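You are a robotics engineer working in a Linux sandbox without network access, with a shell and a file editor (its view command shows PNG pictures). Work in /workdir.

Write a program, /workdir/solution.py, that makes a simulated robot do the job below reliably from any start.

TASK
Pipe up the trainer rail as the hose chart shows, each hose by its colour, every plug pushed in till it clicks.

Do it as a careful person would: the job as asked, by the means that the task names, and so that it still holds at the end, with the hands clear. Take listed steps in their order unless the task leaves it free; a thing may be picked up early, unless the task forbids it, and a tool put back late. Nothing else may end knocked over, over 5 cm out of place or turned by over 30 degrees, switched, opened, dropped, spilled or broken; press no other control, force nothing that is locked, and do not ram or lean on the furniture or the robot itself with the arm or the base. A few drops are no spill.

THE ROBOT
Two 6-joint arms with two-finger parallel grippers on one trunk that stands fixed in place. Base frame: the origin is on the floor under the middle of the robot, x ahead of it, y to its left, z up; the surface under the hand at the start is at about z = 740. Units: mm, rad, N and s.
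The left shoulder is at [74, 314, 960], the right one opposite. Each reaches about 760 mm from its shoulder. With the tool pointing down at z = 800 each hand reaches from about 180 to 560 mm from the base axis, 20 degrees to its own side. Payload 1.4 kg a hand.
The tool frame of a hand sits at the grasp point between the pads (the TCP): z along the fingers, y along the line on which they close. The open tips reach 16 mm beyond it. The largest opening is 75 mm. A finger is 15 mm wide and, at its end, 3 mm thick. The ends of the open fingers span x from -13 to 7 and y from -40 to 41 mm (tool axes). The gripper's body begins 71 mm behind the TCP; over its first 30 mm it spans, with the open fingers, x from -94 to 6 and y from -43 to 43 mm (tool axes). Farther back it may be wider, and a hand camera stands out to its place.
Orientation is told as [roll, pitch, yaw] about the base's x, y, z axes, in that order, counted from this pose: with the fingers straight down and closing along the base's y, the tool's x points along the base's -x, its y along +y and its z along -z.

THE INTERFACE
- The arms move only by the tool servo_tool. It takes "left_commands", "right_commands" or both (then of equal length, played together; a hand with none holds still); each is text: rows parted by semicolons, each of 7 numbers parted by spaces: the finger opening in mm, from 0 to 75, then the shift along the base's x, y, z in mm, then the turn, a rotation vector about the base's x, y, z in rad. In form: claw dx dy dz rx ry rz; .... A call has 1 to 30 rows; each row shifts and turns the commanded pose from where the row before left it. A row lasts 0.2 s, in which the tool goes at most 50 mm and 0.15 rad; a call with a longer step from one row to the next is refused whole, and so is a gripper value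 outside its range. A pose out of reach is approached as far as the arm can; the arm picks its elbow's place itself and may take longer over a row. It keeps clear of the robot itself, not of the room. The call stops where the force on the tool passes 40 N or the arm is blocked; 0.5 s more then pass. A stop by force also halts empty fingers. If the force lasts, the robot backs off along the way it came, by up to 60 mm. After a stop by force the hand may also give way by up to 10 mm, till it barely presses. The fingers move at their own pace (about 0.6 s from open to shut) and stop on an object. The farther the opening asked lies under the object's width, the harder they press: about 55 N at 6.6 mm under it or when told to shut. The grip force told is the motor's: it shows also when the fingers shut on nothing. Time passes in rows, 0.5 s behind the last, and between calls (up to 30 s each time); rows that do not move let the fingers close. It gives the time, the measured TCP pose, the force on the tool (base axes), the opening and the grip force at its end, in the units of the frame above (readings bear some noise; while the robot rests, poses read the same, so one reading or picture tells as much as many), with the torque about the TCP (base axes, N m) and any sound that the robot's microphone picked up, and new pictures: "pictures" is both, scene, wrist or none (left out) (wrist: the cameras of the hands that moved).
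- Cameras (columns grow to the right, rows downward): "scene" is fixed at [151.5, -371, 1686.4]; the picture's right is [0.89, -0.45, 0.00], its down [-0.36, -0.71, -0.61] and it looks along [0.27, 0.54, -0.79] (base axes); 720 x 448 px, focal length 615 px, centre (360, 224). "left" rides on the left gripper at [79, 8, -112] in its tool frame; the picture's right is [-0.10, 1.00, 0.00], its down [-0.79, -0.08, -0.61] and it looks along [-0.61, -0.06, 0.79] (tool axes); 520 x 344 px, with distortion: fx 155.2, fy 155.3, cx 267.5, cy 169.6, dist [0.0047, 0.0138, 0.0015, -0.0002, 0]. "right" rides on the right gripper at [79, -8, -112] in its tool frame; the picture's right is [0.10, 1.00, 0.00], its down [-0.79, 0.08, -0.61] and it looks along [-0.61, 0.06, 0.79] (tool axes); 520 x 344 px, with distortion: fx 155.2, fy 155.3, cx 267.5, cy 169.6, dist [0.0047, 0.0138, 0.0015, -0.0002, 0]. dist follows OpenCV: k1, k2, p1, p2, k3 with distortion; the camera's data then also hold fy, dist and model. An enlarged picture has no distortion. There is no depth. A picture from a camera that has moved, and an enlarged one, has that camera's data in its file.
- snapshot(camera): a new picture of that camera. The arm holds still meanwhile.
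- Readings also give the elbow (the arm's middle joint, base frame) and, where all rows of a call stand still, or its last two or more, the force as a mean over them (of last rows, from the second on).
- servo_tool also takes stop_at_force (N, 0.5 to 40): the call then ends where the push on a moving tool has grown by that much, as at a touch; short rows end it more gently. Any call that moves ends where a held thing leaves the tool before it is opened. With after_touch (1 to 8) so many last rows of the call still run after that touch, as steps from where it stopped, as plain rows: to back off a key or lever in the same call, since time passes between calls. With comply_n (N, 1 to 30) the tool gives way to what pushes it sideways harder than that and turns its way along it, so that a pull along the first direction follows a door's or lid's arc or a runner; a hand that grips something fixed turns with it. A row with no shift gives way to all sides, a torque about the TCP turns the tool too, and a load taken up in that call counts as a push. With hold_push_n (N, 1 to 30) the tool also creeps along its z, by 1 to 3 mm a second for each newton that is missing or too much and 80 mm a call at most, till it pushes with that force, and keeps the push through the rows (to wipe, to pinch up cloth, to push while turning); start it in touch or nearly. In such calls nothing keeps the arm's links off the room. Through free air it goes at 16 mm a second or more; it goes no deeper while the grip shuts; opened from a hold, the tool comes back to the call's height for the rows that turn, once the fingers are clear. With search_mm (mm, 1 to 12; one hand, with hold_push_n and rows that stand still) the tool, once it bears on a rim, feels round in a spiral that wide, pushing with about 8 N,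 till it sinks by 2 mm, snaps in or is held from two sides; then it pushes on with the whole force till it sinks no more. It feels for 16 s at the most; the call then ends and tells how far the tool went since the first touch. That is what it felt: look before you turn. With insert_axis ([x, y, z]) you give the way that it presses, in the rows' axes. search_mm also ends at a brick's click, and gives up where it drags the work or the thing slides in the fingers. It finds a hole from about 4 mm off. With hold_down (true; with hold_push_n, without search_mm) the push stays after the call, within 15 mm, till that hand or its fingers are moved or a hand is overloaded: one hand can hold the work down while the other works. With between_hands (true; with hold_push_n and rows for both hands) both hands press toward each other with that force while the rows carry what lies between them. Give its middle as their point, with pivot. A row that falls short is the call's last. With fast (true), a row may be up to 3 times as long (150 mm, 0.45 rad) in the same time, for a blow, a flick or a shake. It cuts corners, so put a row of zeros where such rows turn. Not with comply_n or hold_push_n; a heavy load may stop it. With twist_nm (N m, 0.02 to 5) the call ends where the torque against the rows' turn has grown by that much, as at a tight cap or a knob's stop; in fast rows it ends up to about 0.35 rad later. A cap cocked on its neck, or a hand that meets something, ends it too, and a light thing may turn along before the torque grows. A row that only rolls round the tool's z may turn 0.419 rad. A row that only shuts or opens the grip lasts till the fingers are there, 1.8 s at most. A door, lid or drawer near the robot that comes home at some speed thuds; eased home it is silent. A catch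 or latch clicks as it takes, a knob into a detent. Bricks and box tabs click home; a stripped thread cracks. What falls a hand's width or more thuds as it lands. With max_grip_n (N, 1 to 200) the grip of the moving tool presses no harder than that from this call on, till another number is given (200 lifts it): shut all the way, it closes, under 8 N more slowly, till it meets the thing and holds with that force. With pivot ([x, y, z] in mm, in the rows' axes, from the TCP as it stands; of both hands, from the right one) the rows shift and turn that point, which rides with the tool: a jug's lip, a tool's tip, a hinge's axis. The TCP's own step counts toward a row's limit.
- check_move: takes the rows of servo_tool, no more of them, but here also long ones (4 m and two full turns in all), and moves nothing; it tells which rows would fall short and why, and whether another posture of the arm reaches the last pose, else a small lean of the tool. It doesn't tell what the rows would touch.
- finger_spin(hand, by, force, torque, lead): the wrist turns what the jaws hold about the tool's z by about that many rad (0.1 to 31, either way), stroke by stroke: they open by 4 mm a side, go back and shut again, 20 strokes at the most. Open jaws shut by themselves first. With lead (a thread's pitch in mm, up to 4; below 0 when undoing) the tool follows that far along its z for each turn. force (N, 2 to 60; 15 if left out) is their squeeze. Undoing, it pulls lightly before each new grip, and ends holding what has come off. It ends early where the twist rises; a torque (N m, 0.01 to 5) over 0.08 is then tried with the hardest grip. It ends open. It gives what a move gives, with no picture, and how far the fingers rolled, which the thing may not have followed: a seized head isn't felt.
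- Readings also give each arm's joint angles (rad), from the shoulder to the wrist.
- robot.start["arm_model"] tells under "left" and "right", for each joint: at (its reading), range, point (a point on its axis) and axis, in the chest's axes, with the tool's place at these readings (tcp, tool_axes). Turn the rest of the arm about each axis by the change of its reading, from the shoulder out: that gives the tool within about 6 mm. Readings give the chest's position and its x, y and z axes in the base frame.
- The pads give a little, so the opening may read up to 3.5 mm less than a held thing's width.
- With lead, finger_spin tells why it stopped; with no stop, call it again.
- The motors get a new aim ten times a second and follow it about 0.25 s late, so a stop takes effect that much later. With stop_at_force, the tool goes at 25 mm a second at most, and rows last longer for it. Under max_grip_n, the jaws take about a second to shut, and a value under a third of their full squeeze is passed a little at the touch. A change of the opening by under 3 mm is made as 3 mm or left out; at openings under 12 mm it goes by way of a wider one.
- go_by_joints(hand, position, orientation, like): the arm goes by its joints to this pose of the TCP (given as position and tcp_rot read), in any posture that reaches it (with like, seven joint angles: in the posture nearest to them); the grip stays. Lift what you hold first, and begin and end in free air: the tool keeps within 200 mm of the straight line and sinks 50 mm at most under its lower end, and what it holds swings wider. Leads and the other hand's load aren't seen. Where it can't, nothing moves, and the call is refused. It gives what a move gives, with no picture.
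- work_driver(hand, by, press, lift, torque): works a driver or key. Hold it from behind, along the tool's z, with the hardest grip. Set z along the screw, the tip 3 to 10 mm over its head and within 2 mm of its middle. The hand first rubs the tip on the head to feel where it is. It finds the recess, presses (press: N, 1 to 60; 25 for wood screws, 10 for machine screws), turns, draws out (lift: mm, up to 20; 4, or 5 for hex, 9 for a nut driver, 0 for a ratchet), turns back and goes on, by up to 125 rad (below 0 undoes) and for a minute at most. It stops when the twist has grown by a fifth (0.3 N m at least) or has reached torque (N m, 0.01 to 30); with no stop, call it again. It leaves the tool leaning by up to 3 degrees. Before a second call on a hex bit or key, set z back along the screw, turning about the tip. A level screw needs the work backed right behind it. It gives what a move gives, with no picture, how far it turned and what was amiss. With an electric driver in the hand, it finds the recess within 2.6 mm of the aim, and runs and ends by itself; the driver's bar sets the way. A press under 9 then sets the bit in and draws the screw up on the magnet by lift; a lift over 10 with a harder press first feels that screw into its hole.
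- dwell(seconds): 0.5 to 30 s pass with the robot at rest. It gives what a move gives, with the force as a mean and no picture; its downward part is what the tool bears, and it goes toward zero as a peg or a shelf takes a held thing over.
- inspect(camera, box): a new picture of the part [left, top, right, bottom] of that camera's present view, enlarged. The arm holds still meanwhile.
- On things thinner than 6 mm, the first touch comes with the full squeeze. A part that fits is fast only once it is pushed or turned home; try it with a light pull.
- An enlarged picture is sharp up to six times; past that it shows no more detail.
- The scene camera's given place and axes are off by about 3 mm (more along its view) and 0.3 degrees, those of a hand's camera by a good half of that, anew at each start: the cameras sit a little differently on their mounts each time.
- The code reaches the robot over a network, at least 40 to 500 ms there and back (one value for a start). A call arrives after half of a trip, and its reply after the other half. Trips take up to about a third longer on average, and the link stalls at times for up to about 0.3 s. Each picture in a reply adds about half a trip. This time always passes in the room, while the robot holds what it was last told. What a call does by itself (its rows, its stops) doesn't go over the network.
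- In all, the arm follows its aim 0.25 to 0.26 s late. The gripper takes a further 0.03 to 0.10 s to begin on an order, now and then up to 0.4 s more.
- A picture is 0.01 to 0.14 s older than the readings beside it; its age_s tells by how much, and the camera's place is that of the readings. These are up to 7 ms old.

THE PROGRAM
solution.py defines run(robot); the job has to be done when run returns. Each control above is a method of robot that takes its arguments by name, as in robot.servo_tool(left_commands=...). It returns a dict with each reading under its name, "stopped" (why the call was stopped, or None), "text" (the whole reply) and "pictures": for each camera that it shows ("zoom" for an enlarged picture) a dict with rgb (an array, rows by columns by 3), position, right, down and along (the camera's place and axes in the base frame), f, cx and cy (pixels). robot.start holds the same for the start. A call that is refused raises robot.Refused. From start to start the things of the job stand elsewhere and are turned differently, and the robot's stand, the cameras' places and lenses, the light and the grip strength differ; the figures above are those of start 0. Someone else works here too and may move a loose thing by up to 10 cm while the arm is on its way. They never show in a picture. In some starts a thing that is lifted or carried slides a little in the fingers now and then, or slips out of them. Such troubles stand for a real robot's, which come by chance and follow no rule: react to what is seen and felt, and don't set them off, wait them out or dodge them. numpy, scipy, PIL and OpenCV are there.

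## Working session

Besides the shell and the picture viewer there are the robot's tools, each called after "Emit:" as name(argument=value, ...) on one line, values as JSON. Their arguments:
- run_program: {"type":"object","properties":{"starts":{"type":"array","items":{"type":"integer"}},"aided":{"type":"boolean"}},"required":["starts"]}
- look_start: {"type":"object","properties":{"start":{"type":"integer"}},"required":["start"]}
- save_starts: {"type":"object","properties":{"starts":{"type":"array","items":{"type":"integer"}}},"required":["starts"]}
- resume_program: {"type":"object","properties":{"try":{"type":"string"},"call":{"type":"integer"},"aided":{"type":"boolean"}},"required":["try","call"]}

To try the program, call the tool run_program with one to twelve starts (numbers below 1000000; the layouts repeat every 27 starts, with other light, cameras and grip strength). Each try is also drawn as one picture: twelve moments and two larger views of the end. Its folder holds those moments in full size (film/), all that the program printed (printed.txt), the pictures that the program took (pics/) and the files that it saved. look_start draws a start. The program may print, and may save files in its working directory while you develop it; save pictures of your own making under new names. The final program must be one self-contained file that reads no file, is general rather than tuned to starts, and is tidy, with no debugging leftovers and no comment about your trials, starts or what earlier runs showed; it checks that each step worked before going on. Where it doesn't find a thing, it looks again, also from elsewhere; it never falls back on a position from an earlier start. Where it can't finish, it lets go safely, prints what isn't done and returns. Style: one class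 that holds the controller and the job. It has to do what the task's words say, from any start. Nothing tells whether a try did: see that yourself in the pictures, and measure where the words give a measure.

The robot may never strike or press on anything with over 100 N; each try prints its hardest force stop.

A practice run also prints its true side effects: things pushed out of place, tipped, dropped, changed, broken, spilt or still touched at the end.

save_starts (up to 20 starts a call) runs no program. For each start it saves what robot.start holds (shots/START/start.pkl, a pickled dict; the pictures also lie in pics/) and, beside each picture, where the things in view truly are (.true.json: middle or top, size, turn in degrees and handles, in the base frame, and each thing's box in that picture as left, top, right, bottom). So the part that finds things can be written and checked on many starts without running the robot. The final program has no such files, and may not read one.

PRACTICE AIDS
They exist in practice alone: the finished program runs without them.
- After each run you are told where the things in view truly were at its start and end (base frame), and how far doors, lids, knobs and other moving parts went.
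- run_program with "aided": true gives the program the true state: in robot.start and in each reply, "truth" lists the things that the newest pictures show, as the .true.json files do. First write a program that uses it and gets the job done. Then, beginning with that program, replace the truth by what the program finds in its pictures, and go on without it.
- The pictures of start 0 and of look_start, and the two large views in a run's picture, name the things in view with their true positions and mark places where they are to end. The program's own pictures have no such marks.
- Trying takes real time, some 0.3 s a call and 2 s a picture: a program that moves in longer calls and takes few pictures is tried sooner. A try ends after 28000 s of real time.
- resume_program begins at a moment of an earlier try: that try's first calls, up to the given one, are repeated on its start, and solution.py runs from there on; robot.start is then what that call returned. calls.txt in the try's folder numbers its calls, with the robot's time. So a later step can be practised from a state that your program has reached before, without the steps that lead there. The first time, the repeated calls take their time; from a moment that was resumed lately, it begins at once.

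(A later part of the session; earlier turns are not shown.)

```bash
cd /workdir; python3 - <<'E'
import glob,re,numpy as np
T=[]
for f in glob.glob('runs/02[4-9]*/log.txt')+glob.glob('runs/03*/log.txt'):
    for m in re.finditer(r'watch \[(\S+), (\S+), (\S+)\] share (\S+)',open(f).read()):
        t=list(map(float,m.groups()))
        if t[0]>-3.5: T.append(t+[f.split('/')[1]])
A=np.array([t[:4] for t in T]); print(np.histogram(A[:,0],np.arange(-3,12))) 
for t in T:
    if t[0]<5.5 and '031_start43' not in t[4]: print(t,end=' ')
E
awk '/^\[3[3-9][0-9] |^\[4[0-3][0-9] /' runs/031_start43/log.txt | cut -c1-130 | tail -14
```

```text
(array([ 4, 14, 11,  8,  7, 34, 82, 61, 13, 23, 56, 69, 46, 19]), array([-3, -2, -1,  0,  1,  2,  3,  4,  5,  6,  7,  8,  9, 10, 11]))
[3.2, -0.7, 0.5, 0.92, '024_start11'] [4.5, -0.7, 0.4, 0.92, '024_start11'] [4.3, -0.7, 0.3, 0.92, '024_start11'] [3.2, -0.8, 0.0, 0.95, '024_start11'] [4.4, 0.1, 0.0, 0.81, '027_start6'] [-2.2, 1.6, -9.0, 0.63, '027_start6'] [2.7, -0.1, 0.5, 0.66, '027_start6'] [3.8, 0.2, 0.3, 0.6, '027_start6'] [4.8, 0.0, 0.1, 0.58, '027_start6'] [4.6, -0.0, 0.1, 0.81, '027_start6'] [4.0, -0.2, 0.2, 0.87, '027_start6'] [2.4, 10.4, -1.9, 0.61, '025_start1'] [2.3, 9.3, -1.6, 0.57, '025_start1'] [3.3, 4.4, -0.9, 0.63, '025_start1'] [3.5, 3.1, 0.8, 0.65, '025_start1'] [3.4, 2.9, 0.9, 0.65, '025_start1'] [3.8, 2.1, -0.6, 0.65, '025_start1'] [2.2, 2.3, 0.9, 0.61, '025_start1'] [1.8, 2.0, 0.1, 0.65, '025_start1'] [2.5, 1.5, 0.6, 0.63, '025_start1'] [-1.2, 0.4, -3.7, 0.65, '025_start1'] [3.6, 0.5, 4.4, 0.64, '025_start1'] [-1.5, -1.1, -5.8, 0.67, '025_start1'] [3.0, 0.4, 0.7, 0.64, '025_start1'] [3.9, -0.1, -0.1, 0.51, '027_start26'] [3.7, -0.1, 0.0, 0.54, '027_start26'] [4.1, 0.2, 0.2, 0.81, '027_start26'] [-1.5, 0.0, -4.2, 0.81, '027_start26']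 [-0.2, -2.0, -2.7, 0.83, '027_start26'] [3.4, 0.1, 0.2, 0.75, '027_start26'] [2.6, 0.2, 0.4, 0.79, '027_start26'] [3.2, 0.2, 0.2, 0.79, '027_start26'] [4.0, 0.1, 0.0, 0.81, '027_start26'] [3.3, -0.0, 0.5, 0.96, '027_start26'] [2.8, 0.0, 0.6, 0.84, '027_start26'] [4.2, 0.0, -0.2, 0.73, '028_start29'] [3.8, -0.1, -0.1, 0.9, '028_start29'] [4.3, -0.0, -0.1, 0.55, '028_start29'] [-2.2, 0.8, -3.7, 0.61, '025_start5'] [1.1, 0.1, 0.9, 0.61, '025_start5'] [1.8, 0.0, 0.0, 0.59, '025_start5'] [2.7, -0.0, 0.7, 0.65, '025_start5'] [3.4, -0.0, 0.4, 0.96, '025_start5'] [3.4, 0.0, 0.4, 0.96, '025_start5'] [3.7, -0.2, 0.3, 0.94, '025_start5'] [4.2, 0.0, -0.2, 0.53, '025_start5'] [3.7, -0.3, 0.1, 0.86, '025_start5'] [4.4, 0.1, -0.2, 0.61, '025_start5'] [3.0, -0.2, 0.8, 0.91, '027_start4'] [4.7, 0.1, -0.0, 0.91, '027_start4'] [-1.6, -1.9, -5.2, 0.83, '027_start4'] [3.3, -0.0, 0.8, 0.94, '027_start4'] [3.7, -0.2, 0.2, 0.85, '027_start4'] [3.9, -0.0, 0.1, 0.79, '027_start4'] [4.0, 0.0, -0.0, 0.54, '027_start4'] [0.8, 2.4, 0.9, 0.57, '027_start4'] [4.6, 0.1, -0.2, 0.56, '027_start4'] [3.3, -0.1, 0.2, 0.44, '027_start4'] [3.6, -0.3, 0.2, 0.44, '027_start4'] [3.8, -0.2, 0.0, 0.4, '027_start4'] [3.5, -0.4, 0.1, 0.42, '027_start4'] [3.6, -0.4, 0.2, 0.42, '027_start4'] [4.6, 0.1, 0.1, 0.98, '028_start30'] [5.2, -0.0, -0.4, 0.92, '028_start30'] [4.3, 0.2, -0.3, 0.57, '028_start30'] [4.6, 0.2, -0.4, 0.48, '028_start30'] [-1.6, -1.2, -4.8, 0.61, '027_start1'] [-1.5, 1.0, -7.8, 0.61, '027_start1'] [2.9, -0.2, 0.8, 0.81, '027_start1'] [4.3, -0.0, 0.2, 0.6, '027_start1'] [4.7, -0.2, 0.0, 0.54, '027_start1'] [4.3, 0.1, -0.2, 0.5, '025_start0'] [-1.1, -1.1, -3.2, 0.7, '025_start0'] [1.9, -0.0, 0.6, 0.72, '025_start0'] [2.9, 0.0, 0.2, 0.76, '025_start0'] [3.7, 0.1, 0.1, 0.74, '025_start0'] [-0.1, 2.0, -2.9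, 0.82, '025_start0'] [3.6, 0.0, 0.1, 0.78, '025_start0'] [3.3, 0.0, 0.2, 0.71, '025_start0'] [2.6, -0.1, 0.3, 0.76, '025_start0'] [3.6, 0.0, 0.2, 0.75, '025_start0'] [3.6, 0.1, 0.2, 0.81, '025_start0'] [3.9, 0.0, 0.2, 0.92, '025_start0'] [4.2, 0.1, 0.2, 0.9, '025_start0'] [4.3, -0.1, -0.1, 0.66, '025_start0'] [3.8, -0.0, 0.2, 0.92, '025_start0'] [3.0, 0.1, 0.5, 0.87, '025_start3'] [2.9, 0.2, 0.6, 0.85, '025_start3'] [-1.2, -0.7, -4.6, 0.79, '025_start3'] [5.4, -0.0, -0.3, 0.9, '025_start3'] [3.9, 0.0, 0.1, 0.81, '025_start3'] [4.9, 0.0, -0.0, 0.8, '025_start3'] [4.2, 0.1, 0.0, 0.89, '028_start47'] [4.6, 0.1, -0.0, 0.79, '028_start47'] [4.0, -0.0, 0.3, 0.81, '028_start47'] [3.9, -0.1, 0.2, 0.84, '028_start47'] [3.9, -0.2, 0.3, 0.84, '028_start47'] [3.2, -0.3, 0.4, 0.92, '028_start47'] [4.8, 0.2, -0.3, 0.88, '028_start47'] [5.4, -0.2, -0.1, 0.88, '028_start47'] [4.5, -0.1, 0.2, 0.65, '028_start47'] [5.1, 0.2, -0.2, 0.54, '028_start47'] [4.0, -0.2, 0.4, 0.96, '025_start4'] [2.2, 0.2, 0.8, 0.64, '025_start4'] [-1.7, 0.9, -4.8, 0.69, '025_start4'] [-1.4, 2.1, -3.6, 0.68, '025_start4'] [1.6, 0.1, 0.7, 0.64, '025_start4'] [4.9, -0.1, -0.1, 0.59, '025_start4'] [3.3, -0.1, 0.3, 0.68, '025_start4'] [3.2, -0.1, 0.3, 0.63, '025_start4'] [4.5, -0.3, 0.2, 0.86, '025_start4'] [0.0, 0.4, -2.9, 0.58, '030_start35'] [-0.4, 3.8, -0.2, 0.61, '030_start35'] [4.0, -0.6, 0.2, 0.59, '030_start35'] [2.6, -0.5, 0.3, 0.58, '030_start35'] [2.9, -0.5, 0.1, 0.59, '030_start35'] [3.6, -0.3, 0.1, 0.57, '030_start35'] [3.8, -0.6, 0.1, 0.61, '030_start35'] [0.7, 0.3, -2.5, 0.94, '030_start35'] [3.9, -0.1, 0.0, 0.9, '030_start35'] [4.3, -0.1, -0.3, 0.92, '030_start35'] [3.2, 0.2, 0.4, 0.68, '030_start35'] [4.5, 0.1, 0.1, 0.76, '030_start35'] [4.1, -0.1, 0.2, 0.7, '030_start35'] [4.7, -0.0, -0.1, 0.81, '030_start44']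 [4.6, 0.2, -0.2, 0.51, '030_start44'] [3.8, 0.1, 0.4, 0.86, '030_start44'] [3.9, 0.0, 0.5, 0.93, '030_start44'] [4.3, 0.1, 0.4, 0.89, '030_start44'] [3.3, 0.1, 0.1, 0.73, '030_start44'] [4.3, 0.1, -0.0, 0.77, '030_start44'] [4.1, -0.2, 0.0, 0.66, '030_start44'] [3.9, 0.0, 0.1, 0.91, '030_start44'] [4.1, -0.0, 0.0, 0.86, '030_start44'] [3.9, 0.1, 0.0, 0.55, '031_start41'] [3.9, -0.2, -0.1, 0.44, '031_start41'] [-0.6, -1.2, -4.7, 0.77, '031_start41'] [4.1, -0.2, 0.3, 0.79, '031_start41'] [-0.2, -1.6, -3.4, 0.74, '031_start41'] [3.2, 0.1, 0.4, 0.77, '031_start41'] [3.7, -0.1, 0.2, 0.67, '031_start41'] [3.4, -0.2, 0.8, 0.74, '031_start41'] [2.8, -0.1, 0.6, 0.7, '031_start41'] [-1.2, 0.3, -5.0, 0.81, '031_start41'] [2.9, 0.2, 0.8, 0.72, '031_start41'] [4.0, -0.0, -0.0, 0.51, '030_start34'] [4.1, -0.0, 0.0, 0.53, '030_start34'] [4.2, 0.1, 0.1, 0.51, '030_start34'] [-2.1, -0.0, -5.1, 0.69, '030_start34'] [0.0, -2.0, -2.3, 0.91, '030_start34'] [3.7, -0.1, 0.3, 0.94, '030_start34'] [3.0, -0.0, 0.4, 0.91, '030_start34'] [3.1, -0.1, 0.3, 0.9, '030_start34'] [2.7, -0.0, 0.3, 0.88, '030_start34'] [3.0, -0.1, 0.3, 0.89, '030_start34'] [3.5, -0.1, 0.3, 0.88, '030_start34'] [4.5, -0.1, -0.3, 0.44, '030_start40'] [5.3, -0.1, -0.2, 0.49, '030_start40'] [5.2, -0.0, -0.6, 0.9, '030_start40'] [-0.4, -3.6, -6.3, 0.94, '030_start40'] [-0.4, -0.2, -4.4, 0.94, '030_start40'] [-1.1, -0.4, -4.2, 0.74, '030_start40'] [2.3, 0.1, 0.7, 0.71, '030_start40'] [2.2, 0.1, 0.7, 0.76, '030_start40'] [2.1, -0.0, 0.9, 0.63, '030_start40'] [3.0, -0.0, 0.1, 0.96, '030_start40'] [4.6, 0.0, -0.0, 0.94, '030_start40'] [3.0, -0.3, 0.4, 0.98, '030_start40'] [4.8, 0.1, -0.0, 0.5, '030_start36'] [4.2, -0.1, -0.1, 0.47, '030_start36'] [0.3, 3.8, 1.0, 0.9, '030_start36'] [4.2, -0.0, -0.2, 0.92, '030_start36'] [-0.9, -0.5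, -3.2, 0.74, '030_start36'] [2.6, -0.3, 0.9, 0.6, '030_start36'] [-2.1, 1.5, -4.6, 0.61, '030_start36'] [2.6, -0.3, 0.9, 0.6, '030_start36'] [2.9, 0.0, 0.3, 0.75, '030_start36'] [3.6, 0.0, 0.5, 0.63, '030_start36'] [3.7, 0.0, 0.2, 0.98, '030_start36'] [-0.3, -1.5, -4.9, 0.84, '030_start36'] [3.1, -0.2, 0.0, 0.49, '030_start38'] [3.7, -0.2, 0.2, 0.8, '030_start38'] [4.2, -0.0, 0.1, 0.84, '030_start38'] [3.6, -0.1, -0.0, 0.59, '030_start38'] [3.7, -0.1, 0.1, 0.62, '030_start38'] [2.4, -0.0, 0.7, 0.7, '030_start38'] [4.3, -0.7, 0.0, 0.87, '030_start38'] [2.3, 0.1, 0.7, 0.78, '030_start39'] [4.8, -0.0, -0.1, 0.84, '030_start39'] [4.1, -0.1, -0.0, 0.96, '030_start39'] [5.1, 0.0, -0.3, 0.88, '030_start39'] [3.6, -0.0, -0.0, 0.48, '030_start39'] [-0.7, 0.4, -6.6, 0.91, '030_start37'] [-0.8, 1.3, -2.5, 0.92, '030_start37'] [3.4, 0.2, 0.5, 0.85, '030_start37'] [2.8, 0.0, 0.3, 0.63, '030_start37'] [3.1, -0.0, 0.3, 0.64, '030_start37'] [4.6, -0.1, 0.1, 0.79, '030_start37'] [0.8, 2.4, -2.3, 0.91, '030_start37'] [3.0, -0.4, 0.5, 0.89, '030_start37'] [4.7, -0.7, 0.2, 0.87, '030_start37'] [1.0, 2.0, -3.5, 0.81, '030_start37'] [3.6, 0.2, -0.1, 0.77, '030_start37'] [4.2, 0.0, -0.0, 0.32, '030_start37'] [1.2, -0.7, 1.8, 0.51, '030_start37'] [4.8, 0.2, -0.3, 0.47, '030_start37'] [404 564s] JOB red (-86 -24 8 a8) left P 0.5 along 0  -> 0 cost 8 cpu 0.1
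[409 571s]   pick True reg 117/120 d0.5 gap 14.9 tool (-91 -25 19 a-170) pad [1.0, 0.1, 1.6]
[414 576s]   watch [-16.6, 1.7, 1.7] share 0.77 reg 137/143 d0.9 pad [0.6, 0.2, 0.7] P 0.50 trim [0.0, 0.0, 0.0]
[417 578s]   watch [-6.5, -0.6, 1.4] share 0.84 reg 128/131 d0.1 pad [0.4, 0.2, 0.5] P 0.50 trim [0.0, 0.0, 0.0]
[420 582s]   watch [9.0, 0.7, 0.2] share 0.80 reg 104/106 d0.2 pad [0.4, -0.7, 0.6] P 0.50 trim [0.0, 0.4, -1.0]
[421 587s]   servo push lag [3.0, 1.0, 1.0] F [1.9, 1.4, 0.0] ['heard: snap']
[421 587s]   push (21, -4, 0) True tip [15.7, 1.3, 0.2]
[426 591s]   depth 0 15.1 share 0.97 reg 139/139 d0.1
[428 591s]   depth 0 15.1 share 0.97 reg 140/140 d0.0
[431 602s]   servo push lag [0.0, 0.0, 0.0] F [1.4, 0.2, -3.9] ['stopped in row 30 (left hand): the arm was blocked; the commanded
[431 602s]   push (21, -4, 0.04) False tip [15.0, -1.0, -0.3]
[437 608s]   depth 0 15.4 share 0.99 reg 138/138 d0.5
[439 608s]   depth 0 15.5 share 0.97 reg 140/140 d0.1
[439 608s] --- state 20
```

```bash
cd /workdir; grep -h "servo push" runs/03*/log.txt runs/02[4-9]*/log.txt | grep -o "stopped in row [0-9]* ([a-z]* hand): [a-z ]*" | sed 's/(.*)//' | sort | uniq -c; grep -n -A16 "def push" dev/sol_v1.py; grep -h "servo push" runs/031_start41/log.txt | grep -v snap | cut -c1-200 | head -5
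```

```text
      1 stopped in row 10 : the arm was blocked
      3 stopped in row 11 : the arm was blocked
      2 stopped in row 12 : the arm was blocked
      5 stopped in row 30 : the arm was blocked
      1 stopped in row 7 : the arm was blocked
      1 stopped in row 9 : the force on the tool passed its limit at 
985:    def push(self, port, force, lift, sway):
986-        """Press the entered plug home and ease off again. The latch takes only a straight plug. True if it clicks."""
987-        load = np.r_[np.linspace(0, 1, 7), [1] * (16 if sway else 3), np.linspace(1, 0, 6)[1:]]
988-        phase = (np.arange(len(load)) - 6) * np.pi / 8
989-        leans = load[:, None] * (NOSE_DOWN * Y + sway * (np.outer(np.cos(phase), Y) + np.outer(np.sin(phase), Z)))
990-        aims = self.pressing(port, 12, np.outer(load, (force, 0, lift)), leans)
991-        heard = len(self.sounds)
992-        if not self.servo([gap_between(a, b) for a, b in zip([self.aim[self.hand], *aims], aims)]):
993-            self.aim[self.hand] = aims[-1]
994-        return "snap" in self.sounds[heard:]
995-
996-    def grip_serves(self, port):
997-        """Whether the plug sits in the fingers so that it can be pushed home."""
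998-        along, _, up = apply(np.linalg.inv(self.held["frame"]), (-1, 0, 11))
999-        return -10 < along < 4.5 and abs(up) < 4.5 and self.solve(self.hand, self.holding(in_port(port, HOME)))[2]
1000-
1001-    def seat(self, port):
[115 177s]   servo push lag [-38.0, -2.0, -23.0] F [-0.8, -0.8, 0.3] []
[164 248s]   servo push lag [-33.0, -4.0, -18.0] F [-3.3, 0.0, -0.8] []
[234 363s]   servo push lag [-36.0, -5.0, -21.0] F [-5.7, -1.3, -0.2] []
[277 422s]   servo push lag [-32.0, 4.0, -19.0] F [-3.1, -0.9, 3.5] []
[372 551s]   servo push lag [-36.0, 4.0, -24.0] F [-5.2, -0.1, 0.8] []
```

```bash
cd /workdir; wc -l dev/sol.py; sed -n 1,420p dev/sol.py
```

```text
1464 dev/sol.py
"""Pipe up the trainer rail as its hose chart shows.

Everything is reckoned in the rail's frame: the origin lies on the table under the mouth of the
supply port, X points into the ports, Y to the left and Z up. Lengths are in mm, angles in rad.
A plug's frame sits in the middle of its coloured body, with X toward its tip.
"""
import heapq
import itertools

import cv2
import numpy as np
from scipy.spatial.transform import Rotation

X, Y, Z = np.eye(3)
DOWN = np.diag([-1.0, 1.0, -1.0])
HANDS = ("left", "right")
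JOINTS = [0, 1, 3, 4, 5, 6]
STIFFNESS = np.array([80.0, 80, 80, 10, 10, 10])
JOINT_MARGIN = np.array([0.1, 0.1, 0.55, 0.08, 0.35, 0.08])

# The hose chart, from left to right: port, its place along the rail, colour of its hose.
CHART = (("supply OUT", 0, "red"), ("valve P", -100, "red"), ("valve A", -150, "blue"),
         ("valve B", -200, "yellow"), ("throttle 1 IN", -280, "blue"), ("throttle 1 OUT", -330, "green"),
         ("throttle 2 IN", -400, "yellow"), ("throttle 2 OUT", -450, "black"),
         ("cylinder REAR", -530, "green"), ("cylinder FRONT", -650, "black"))
COLOURS = ("red", "blue", "yellow", "green", "black")
TABLE_Z, TABLE_EDGE, ROOM, PORT_Z = 740.0, -243.0, (-870.0, 232.0), 42.0
PORTS = np.array([[0.0, y, PORT_Z] for _, y, _ in CHART])
ZONES = {colour: sorted(y for _, y, wanted in CHART if wanted == colour) for colour in COLOURS}

# The part of the table on which hoses may lie, mapped by the millimetre, and the places from which it is seen.
MAP_X, MAP_Y = np.mgrid[45:-260:-1.0, 255:-905:-1.0]
BARE, UNSEEN = -1, -2
STATIONS = np.linspace(175, -840, 8)
VIEWPOINTS = ((-185, 0, 165, 0.15), (-160, 45, 150, 0.1), (-200, -45, 130, 0.2))

PLUG_RADIUS, PLUG_TIP, PLUG_TAIL = 7.6, 32.0, 20.0
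HOSE_LENGTH, LAID_WIDTH, STEP = 312.0, 110.0, 5.0
ENTERED, LATCHED, TIGHT, HOME = 4.0, 11.5, 13.7, 15.0
CARRY_Z, SAFE_Z, HOVER, SNAG = 68.0, 115.0, 45.0, 18.0
OPEN, AJAR, SHUT = 75.0, 27.0, 0.0
TRUNK_RADIUS, STAND_FRONT, STAND_TOP = 130.0, 176.0, 864.0

# How far the hand may lean forward when it fits a plug, when it only shifts one, and when it takes a hose.
PITCHES = (0.5, 0.62, 0.38, 0.72)
SHIFT_PITCHES = PITCHES + (0.2, -0.12)
HOSE_PITCHES = (0.15, 0.45, -0.12)

# The hand's way down that lays a hanging hose in a U with its plugs toward the rail, held by its middle or by a plug.
DESCENT_BY_MIDDLE = np.array([(-65 - 160 * np.sin(a), 0, 22 + 182 * np.cos(a)) for a in np.linspace(0, np.pi / 2, 6)])
DESCENT_BY_PLUG = np.array([(-15, -48, 375), (-15, -48, 338), (-80, -48, 305), (-135, -48, 240), (-145, -25, 160),
                            (-120, 25, 80), (-100, 52, 19)])

# The pushes tried in turn: force into the port, force upward, and how far the plug is swayed round its axis.
PUSHES = ((21, -4, 0), (21, -4, 0.04), (22, -2, 0.08), (23, -5, 0.05), (23, 0, 0.11), (24, -3, 0.03))
NOSE_DOWN = 0.02

# Where the tip is aimed in turn till it finds the hole: aside and up from the port's middle.
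PECKS = ((0, 0),) * 5 + ((0, 2), (0, -2), (2, 0), (-2, 0), (0, 4), (0, 0), (0, -4), (0, 0))
EASY, MAX_JOBS = 30.0, 45

# Poses of the left hand (x, y, z in the base frame, yaw, pitch) from which it learns its errors.
CALIBRATION = ((330, 150, 950, 0, 0.5), (360, 60, 900, -0.4, 0.35), (370, 330, 880, -0.5, 0.5),
               (380, 150, 860, 0.4, 0.6), (340, 100, 900, 0, 0.4), (350, 230, 920, -0.3, 0.5), (320, 50, 870, 0.2, 0.5))

# What is unknown of an arm, as standard deviations: joint offsets, tilt and shift of its foot,
# sag under gravity, shift and turn of its camera, and the play that changes from move to move.
ARM_SD = np.r_[[0.03] * 6, [0.012] * 2, [1.0] * 3, [0.002, 0.002, 0.008, 0.008], [1.5] * 3, [0.003] * 3, [0.003] * 6]
PLAY = slice(21, 27)


# ---------------------------------------------------------------- geometry

def turn(vector):
    return cv2.Rodrigues(np.asarray(vector, float))[0]


def pose(rotation=np.eye(3), position=(0, 0, 0)):
    out = np.eye(4)
    out[:3, :3], out[:3, 3] = rotation, position
    return out


def about(vector, point):
    rotation = turn(vector)
    return pose(rotation, point - rotation @ point)


def apply(frame, points):
    return np.asarray(points, float) @ frame[:3, :3].T + frame[:3, 3]


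def shifted(frame, offset):
    return pose(position=offset) @ frame


def gap_between(a, b):
    """The shift and the turn that take frame a to frame b."""
    return np.r_[b[:3, 3] - a[:3, 3], Rotation.from_matrix(b[:3, :3] @ a[:3, :3].T).as_rotvec()]


def stepped(frame, step):
    return pose(turn(step[3:]) @ frame[:3, :3], frame[:3, 3] + step[:3])


def unit(vector):
    return vector / np.maximum(np.linalg.norm(vector, axis=-1, keepdims=True), 1e-9)


def squared_up(axes):
    """The rotation nearest to these three rounded axes."""
    u, _, vt = np.linalg.svd(np.array(axes, float).T)
    return u @ vt


def heading(frame):
    return np.arctan2(frame[1, 0], frame[0, 0])


def cheapest(jobs):
    return sorted(jobs, key=lambda job: job["cost"])


def lying(x, y, yaw):
    return pose(turn(Z * yaw), (x, y, PLUG_RADIUS))


def in_port(port, depth_in, aside=(0, 0)):
    """The frame of a plug whose tip is that deep in a port."""
    return pose(position=PORTS[port] + (depth_in - PLUG_TIP, *aside))


def hand_turn(yaw, pitch):
    """A hand that points down, leans forward by pitch and faces along yaw."""
    return turn(Z * yaw) @ turn(-Y * pitch) @ DOWN


def grasp_pose(plug, pitch, along=0.0, backward=False):
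    """The hand with its pads on the sides of a plug and its fingertips level with the plug's underside."""
    yaw = heading(plug) + np.pi * backward
    ahead, below = np.cos(pitch) + 11 * np.sin(pitch), 16 * np.cos(pitch) + 5 * abs(np.sin(pitch)) - PLUG_RADIUS
    return pose(hand_turn(yaw, pitch), apply(plug, X * along) + turn(Z * yaw) @ (-ahead, 0, below))


def carry_path(start, end, draw_back):
    """A plug's way: low out from under what covers it and away from the rail, then up, across and down."""
    free = shifted(start, 6 * Z - draw_back * start[:3, 0])
    free = shifted(free, X * min(0, -65 - free[0, 3]))
    lifted, over = (shifted(frame, Z * (CARRY_Z - frame[2, 3])) for frame in (free, shifted(end, X * min(0, -70 - end[0, 3]))))
    across = gap_between(lifted, over)
    count = 1 + int(np.linalg.norm(across[:3]) / 120)
    return [[free, lifted], *([stepped(lifted, across * (k + 1) / count)] for k in range(count)), [end]]


def flight_path(grasp, toward, descent, yaw, pitch, shoulder):
    """A hand's way with a hose: up till it hangs free, across, and down through the points of the descent."""
    def stand(x, y, z, yaw):
        outward = unit(np.array([x, y, 0]) - shoulder * [1, 1, 0])
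        lean = turn(np.cross(outward, Z) * 0.0022 * z)
        return pose(lean @ hand_turn(yaw, pitch * (1 - z / top)), (x, y, z))

    (x0, y0), yaw0, y, top = grasp[:2, 3], heading(grasp @ pose(DOWN)), descent[0, 1], descent[0, 2] + 23
    y1, yaw1 = y0 + 90 * toward[1], np.clip(yaw0, -1.3, 1.3)
    rise = [shifted(grasp, 30 * Z), stand(min(x0 + 50 * toward[0], -110), y0 + 50 * toward[1], 0.55 * top, yaw0)]
    flight = [stand(-125, (y1 + y) / 2, top, (yaw1 + yaw) / 2), stand(-110, y, top, yaw)]
    return [rise, [stand(-120, y1, top, yaw1)], flight, [stand(*point, yaw) for point in descent]]


def on_table(points):
    """Whether these points lie over the mapped table and not over the rail."""
    x, y = points[..., 0], points[..., 1]
    return ((x > MAP_X.min()) & (x < np.where((y > 75) | (y < -745), MAP_X.max(), -5))
            & (y > MAP_Y.min()) & (y < MAP_Y.max()))


def on_map(litter, points):
    cells = np.round([MAP_X[0, 0], MAP_Y[0, 0]] - points[..., :2]).astype(int)
    return litter[tuple(np.moveaxis(np.clip(cells, 0, np.array(MAP_X.shape) - 1), -1, 0))]


def shadow_of(port, place):
    """How much a plug in this port and its hose would be in the way of a plug lying at this place."""
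    aside = abs(place[1] - PORTS[port, 1])
    return float(np.interp(place[0], (-135, -70), (0, 1)) * np.interp(aside, (24, 36), (1, 0)))


def finger_points(opening, side):
    """Points all over one finger, in the tool's frame."""
    points = []
    for z in np.linspace(16, -62, 14):
        front = np.interp(z, (-62, -56, -32, 16), (-90, -90, -45, -6))
        thick = np.interp(z, (-58, 0, 16), (28, 7, 3))
        for x in np.linspace(5, front, 2 + int((5 - front) / 9)):
            points += [(x, side * opening / 2, z), (x, side * (opening / 2 + thick), z)]
    return np.array(points)


CAMERA_CORNERS = np.array(list(itertools.product((70, 102), (-22, 0, 22), (-138, -106))), float)


# ---------------------------------------------------------------- pictures

def project(view, points):
    local = (np.asarray(points, float) - view["pose"][:3, 3]) @ view["pose"][:3, :3]
    return local[..., :2] / np.maximum(local[..., 2:], 1.0) * view["f"] + view["centre"]


def depth(view, points):
    return (np.asarray(points, float) - view["pose"][:3, 3]) @ view["pose"][:3, 2]


def on_level(view, pixels, z):
    """Where the rays through these pixels meet the level z."""
    rays = np.c_[(pixels - view["centre"]) / view["f"], np.ones(len(pixels))] @ view["pose"][:3, :3].T
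    return view["pose"][:3, 3] + rays * (z - view["pose"][2, 3]) / np.minimum(rays[:, 2:], -1e-3)


def sample(image, pixels):
    grid = (pixels.reshape(len(pixels), -1, 2) - 0.5).astype(np.float32)
    values = cv2.remap(image, grid[..., 0], grid[..., 1], cv2.INTER_LINEAR)
    return values.reshape(pixels.shape[:-1] + image.shape[2:])


def in_picture(view, pixels, margin=4):
    return (pixels > margin).all(-1) & (pixels < np.array(view["rgb"].shape[1::-1]) - margin).all(-1)


def paint_out(view, points):
    """Mark the outline of these points as hiding what lies behind it."""
    hull = cv2.convexHull(np.clip(project(view, points), -5000, 5000).astype(np.float32))
    cv2.fillConvexPoly(view["hidden"], np.round(hull).astype(np.int32), 1.0)


def strongest(strength, offsets, span):
    """For each probe across an edge: the index of its best peak, and that peak's place."""
    best = np.clip((strength * np.exp(-0.5 * (offsets / span) ** 2)).argmax(1), 1, len(offsets) - 2)
    before, peak, after = (strength[np.arange(len(best)), best + k] for k in (-1, 0, 1))
    fine = np.clip(0.5 * (before - after) / np.minimum(before - 2 * peak + after, -1e-6), -1, 1)
    return best, offsets[best] + 0.5 * fine, (peak >= before) & (peak >= after)


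def edge_slopes(view, points, across):
    """Pixels by which each point moves across its edge, for a mm along each axis."""
    local = (points - view["pose"][:3, 3]) @ view["pose"][:3, :3]
    slope = np.c_[across, -(across * local[:, :2]).sum(1) / local[:, 2]] / local[:, 2:]
    return view["f"] * slope @ view["pose"][:3, :3].T


# ---------------------------------------------------------------- the rail in a picture

def rail_edges():
    """Points on the rail's light-to-dark edges (holes, labels, feet), the way to the dark side, and the edges' run."""
    points, normals, tangents = [], [], []

    def line(a, b, normal, step):
        a, b = np.array(a, float), np.array(b, float)
        count = max(2, int(np.linalg.norm(b - a) / step))
        for s in (np.arange(count) + 0.5) / count:
            points.append(a + s * (b - a))
            normals.append(normal)
            tangents.append(unit(b - a))

    for y in PORTS[:, 1]:
        for angle in np.arange(18) * np.pi / 9:
            out = np.array([0, np.cos(angle), np.sin(angle)])
            points.append(Y * y + 4.07 * out)
            normals.append(-out)
            tangents.append(np.cross(X, out))
        for s in (1, -1):
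            line([14.25, y - 15, 21.9 + 6.6 * s], [14.25, y + 15, 21.9 + 6.6 * s], Z * s, 4)
            line([14.25, y + 17.1 * s, 17], [14.25, y + 17.1 * s, 27], Y * s, 2.5)
    for y, half in ((0, 30.1), (-150, 45.1), (-305, 42.1), (-425, 42.1)):
        for s in (1, -1):
            line([28.7 + 8.1 * s, y - half + 2, 33.15], [28.7 + 8.1 * s, y + half - 2, 33.15], X * s, 6)
            line([22.5, y + half * s, 33.15], [34.5, y + half * s, 33.15], Y * s, 3)
    for y, half in ((0, 30), (-150, 74), (-305, 43), (-425, 43), (-530, 17), (-650, 17)):
        line([15.7, y - half, -26.85], [15.7, y + half, -26.85], Z, 6)
    return np.array(points) + Z * PORT_Z, np.array(normals), np.array(tangents)


EDGE_POINTS, EDGE_NORMALS, EDGE_TANGENTS = rail_edges()


def edges_in_view(view):
    pixels, far = project(view, EDGE_POINTS), depth(view, EDGE_POINTS)
    return (far > 30) & (far < 600) & in_picture(view, pixels, 6) & (sample(view["hidden"], pixels) == 0)


def match_edges(view, reach):
    """Rail edges in view: their points, the pixels where they are seen, and the way across them."""
    seen = edges_in_view(view)
    if not seen.any():
        return np.zeros((0, 3)), np.zeros((0, 2)), np.zeros((0, 2))
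    points, pixels = EDGE_POINTS[seen], project(view, EDGE_POINTS[seen])
    along = unit(project(view, points + EDGE_TANGENTS[seen]) - pixels)
    across = along[:, ::-1] * [-1, 1]
    across *= np.sign(((project(view, points + EDGE_NORMALS[seen]) - pixels) * across).sum(1))[:, None]
    span = reach * view["f"] / np.median(depth(view, points)) + 1.5
    offsets = np.arange(-span, span + 0.01, 0.5)
    probes = pixels[:, None] + offsets[None, :, None] * across[:, None]
    level = sum(sample(view["grey"], probes + s * along[:, None]) for s in (-1, 0, 1)) / 3
    fall = level[:, :-4] - level[:, 4:]
    best, shift, peaked = strongest(fall, offsets[2:-2], span)
    rows = np.arange(len(best))
    good = peaked & (fall[rows, best] > 10) & (level[rows, best] > 55)
    return points[good], (pixels + shift[:, None] * across)[good], across[good]


def find_rings(view):
    """Pixels that look like a port: a dark hole in a light ring."""
    ys, zs = np.meshgrid(np.arange(250.0, -900, -1), np.arange(130.0, -40, -1))
    plane = np.stack([0 * ys, ys, zs], -1)
    flat = sample(view["grey"], project(view, plane))
    radius = np.hypot(*np.mgrid[-7:8, -7:8])
    match = cv2.matchTemplate(flat, np.clip(radius - 3.5, 0, 1).astype(np.float32), cv2.TM_CCOEFF_NORMED,
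                              mask=(radius < 7.3).astype(np.float32))
    match = np.nan_to_num(match, posinf=0, neginf=0)
    contrast = (cv2.dilate(flat, np.ones((11, 11))) - cv2.erode(flat, np.ones((5, 5))))[7:-7, 7:-7]
    match[(contrast < 45) | (match > 1)] = 0
    return project(view, plane[7:-7, 7:-7][(match > 0.75) & (match == cv2.dilate(match, np.ones((9, 9))))])


def match_rings(view, _reach):
    rings = view["rings"]
    points = PORTS[np.linalg.norm(rings[:, None] - project(view, PORTS), axis=2).argmin(1)]
    return np.repeat(points, 2, 0), np.repeat(rings, 2, 0), np.tile(np.eye(2), (len(rings), 1))


def fit_camera(views, start, match, spread, rounds):
    """Move the views' common camera till the matched rail points fall on their pixels."""
    camera, weight = start, np.linalg.inv(spread)
    for reach in rounds:
        matches = [match(dict(view, pose=camera), reach) for view in views]
        for _ in range(4):
            rows, misses = [], []
            for view, (points, pixels, across) in zip(views, matches):
                view = dict(view, pose=camera)
                slope = edge_slopes(view, points, across)
                rows.append(np.c_[-slope, np.cross(slope, points - camera[:3, 3])])
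                misses.append(((pixels - project(view, points)) * across).sum(1))
            rows, misses = np.vstack(rows), np.concatenate(misses)
            trust = ((1 + (misses / (0.7 * reach)) ** 2) * (0.5 + 0.3 * reach)) ** -2
            information = rows.T @ (rows * trust[:, None])
            pull = rows.T @ (trust * misses) - weight @ gap_between(start, camera)
            camera = stepped(camera, np.linalg.solve(information + weight, pull))
    return camera, information, misses


def guess_camera(views, spread):
    """Camera poses under which the rings in view are ports, the likeliest first."""
    views, scored = [dict(view, rings=find_rings(view)) for view in views], []
    for tilt in (0, -0.05, 0.05, -0.1, 0.1):
        start = stepped(views[0]["pose"], np.r_[0, 0, 0, Y * tilt])
        spots = np.vstack([on_level(dict(view, pose=start), view["rings"], PORT_Z) for view in views])
        for spot in spots[np.argsort(np.linalg.norm(spots - [0, start[1, 3], PORT_Z], axis=1))[:2]]:
            for port in PORTS[np.abs(PORTS[:, 1] - spot[1]) < 3 * np.sqrt(spread[1, 1]) + 40]:
                camera, _, misses = fit_camera(views, shifted(start, port - spot), match_rings, spread, (16, 8, 4, 2))
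                scored.append(((np.hypot(*misses.reshape(-1, 2).T) < 2).sum(), camera))
    return [camera for count, camera in apart(scored, lambda entry: entry)[:4] if count >= 3]


# ---------------------------------------------------------------- plugs in a picture

def turned_part(sides, *sections):
    """Corners of a prism round the X axis, from (x, half width) pairs."""
    angles = (np.arange(sides) + 0.5) * 2 * np.pi / sides
    ring = np.stack([0 * angles, np.cos(angles), np.sin(angles)], 1) / np.cos(np.pi / sides)
    return np.vstack([X * x + half * ring for x, half in sections])


# Ferrule, body, nut and stem; only the body has the hose's colour.
PLUG_PARTS = ((turned_part(20, (-20, 4.2), (-12, 5.2)), False),
              (turned_part(8, (-12, 6.5), (-10, PLUG_RADIUS), (12, PLUG_RADIUS)), True),
              (turned_part(8, (12, PLUG_RADIUS), (17, PLUG_RADIUS)), False),
              (turned_part(20, (17, 3.5), (30.7, 3.5), (PLUG_TIP, 2.4)), False))

# Spots on and round a lying plug: on its body, on its metal nose, beside it, on its ferrule, on its hose.
PLUG_SPOTS = ([(x, y, 7.6 - 0.4 * abs(y)) for x in (-8, -4, 0, 4, 8) for y in (-5, 0, 5)],
              [(16, 0, 7.6), (16, -4, 6), (16, 4, 6), (22, 0, 3.5), (27, 0, 2)],
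              [(x, y, 0) for x in (-6, 0, 6) for y in (-13, 13)],
              [(-16, 0, 4.7)],
              [(-24, 0, 2), (-28, 0, 1), (-32, 0, 0)])


def tint(view, colour):
    """How well each pixel has a hose's colour, from 0 to 1, with the table top as the white balance."""
    if colour not in view["tints"]:
        light = np.log((view["soft"] + 8) / (view["table"] + 8))
        red, blue = light[..., 0] - light[..., 1], light[..., 2] - light[..., 1]
        dark = 1.5 * np.clip(blue, 0, 0.3) - light[..., :2].max(-1)
        margins = {"red": lambda: (red - 0.42) / 0.15,
                   "green": lambda: np.minimum((-red - 0.4) / 0.12, (0.3 - blue) / 0.15),
                   "blue": lambda: (blue - 0.5) / 0.12,
                   "yellow": lambda: np.minimum((-blue - 0.45) / 0.12, (0.35 - np.abs(red)) / 0.1),
                   "black": lambda: np.minimum((dark - 0.86) / 0.13, (0.42 - np.hypot(red, blue)) / 0.08)}
        view["tints"][colour] = (0.5 + 0.5 * np.tanh(margins[colour]())).astype(np.float32)
    return view["tints"][colour]


def table_colour(view):
    """The colour of the bare table in this view; None if too little of it shows."""
    points = np.stack([MAP_X, MAP_Y, 0 * MAP_X], -1)[::4, ::4].reshape(-1, 3)
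    pixels = project(view, points[on_table(points) & (points[:, 0] > -235) & (depth(view, points) > 30)])
    pixels = pixels[in_picture(view, pixels)]
    if len(pixels) < 60:
        return None
    colours = sample(view["soft"], pixels)
    level = colours.min(1)
    return np.median(colours[level >= np.percentile(level, 45)], 0)


def hose_map(view, points):
    """For each point of a grid on the table, the index of the colour that lies on it, or BARE or UNSEEN."""
    pixels = project(view, points)
    tints = np.array([cv2.morphologyEx(sample(tint(view, colour), pixels), cv2.MORPH_OPEN, np.ones((3, 3)))
                      for colour in COLOURS])
    seen = (sample(view["hidden"], pixels) == 0) & in_picture(view, pixels) & on_table(points)
    return np.where(seen & (points[..., 0] > TABLE_EDGE), np.where(tints.max(0) > 0.5, tints.argmax(0), BARE), UNSEEN)
```

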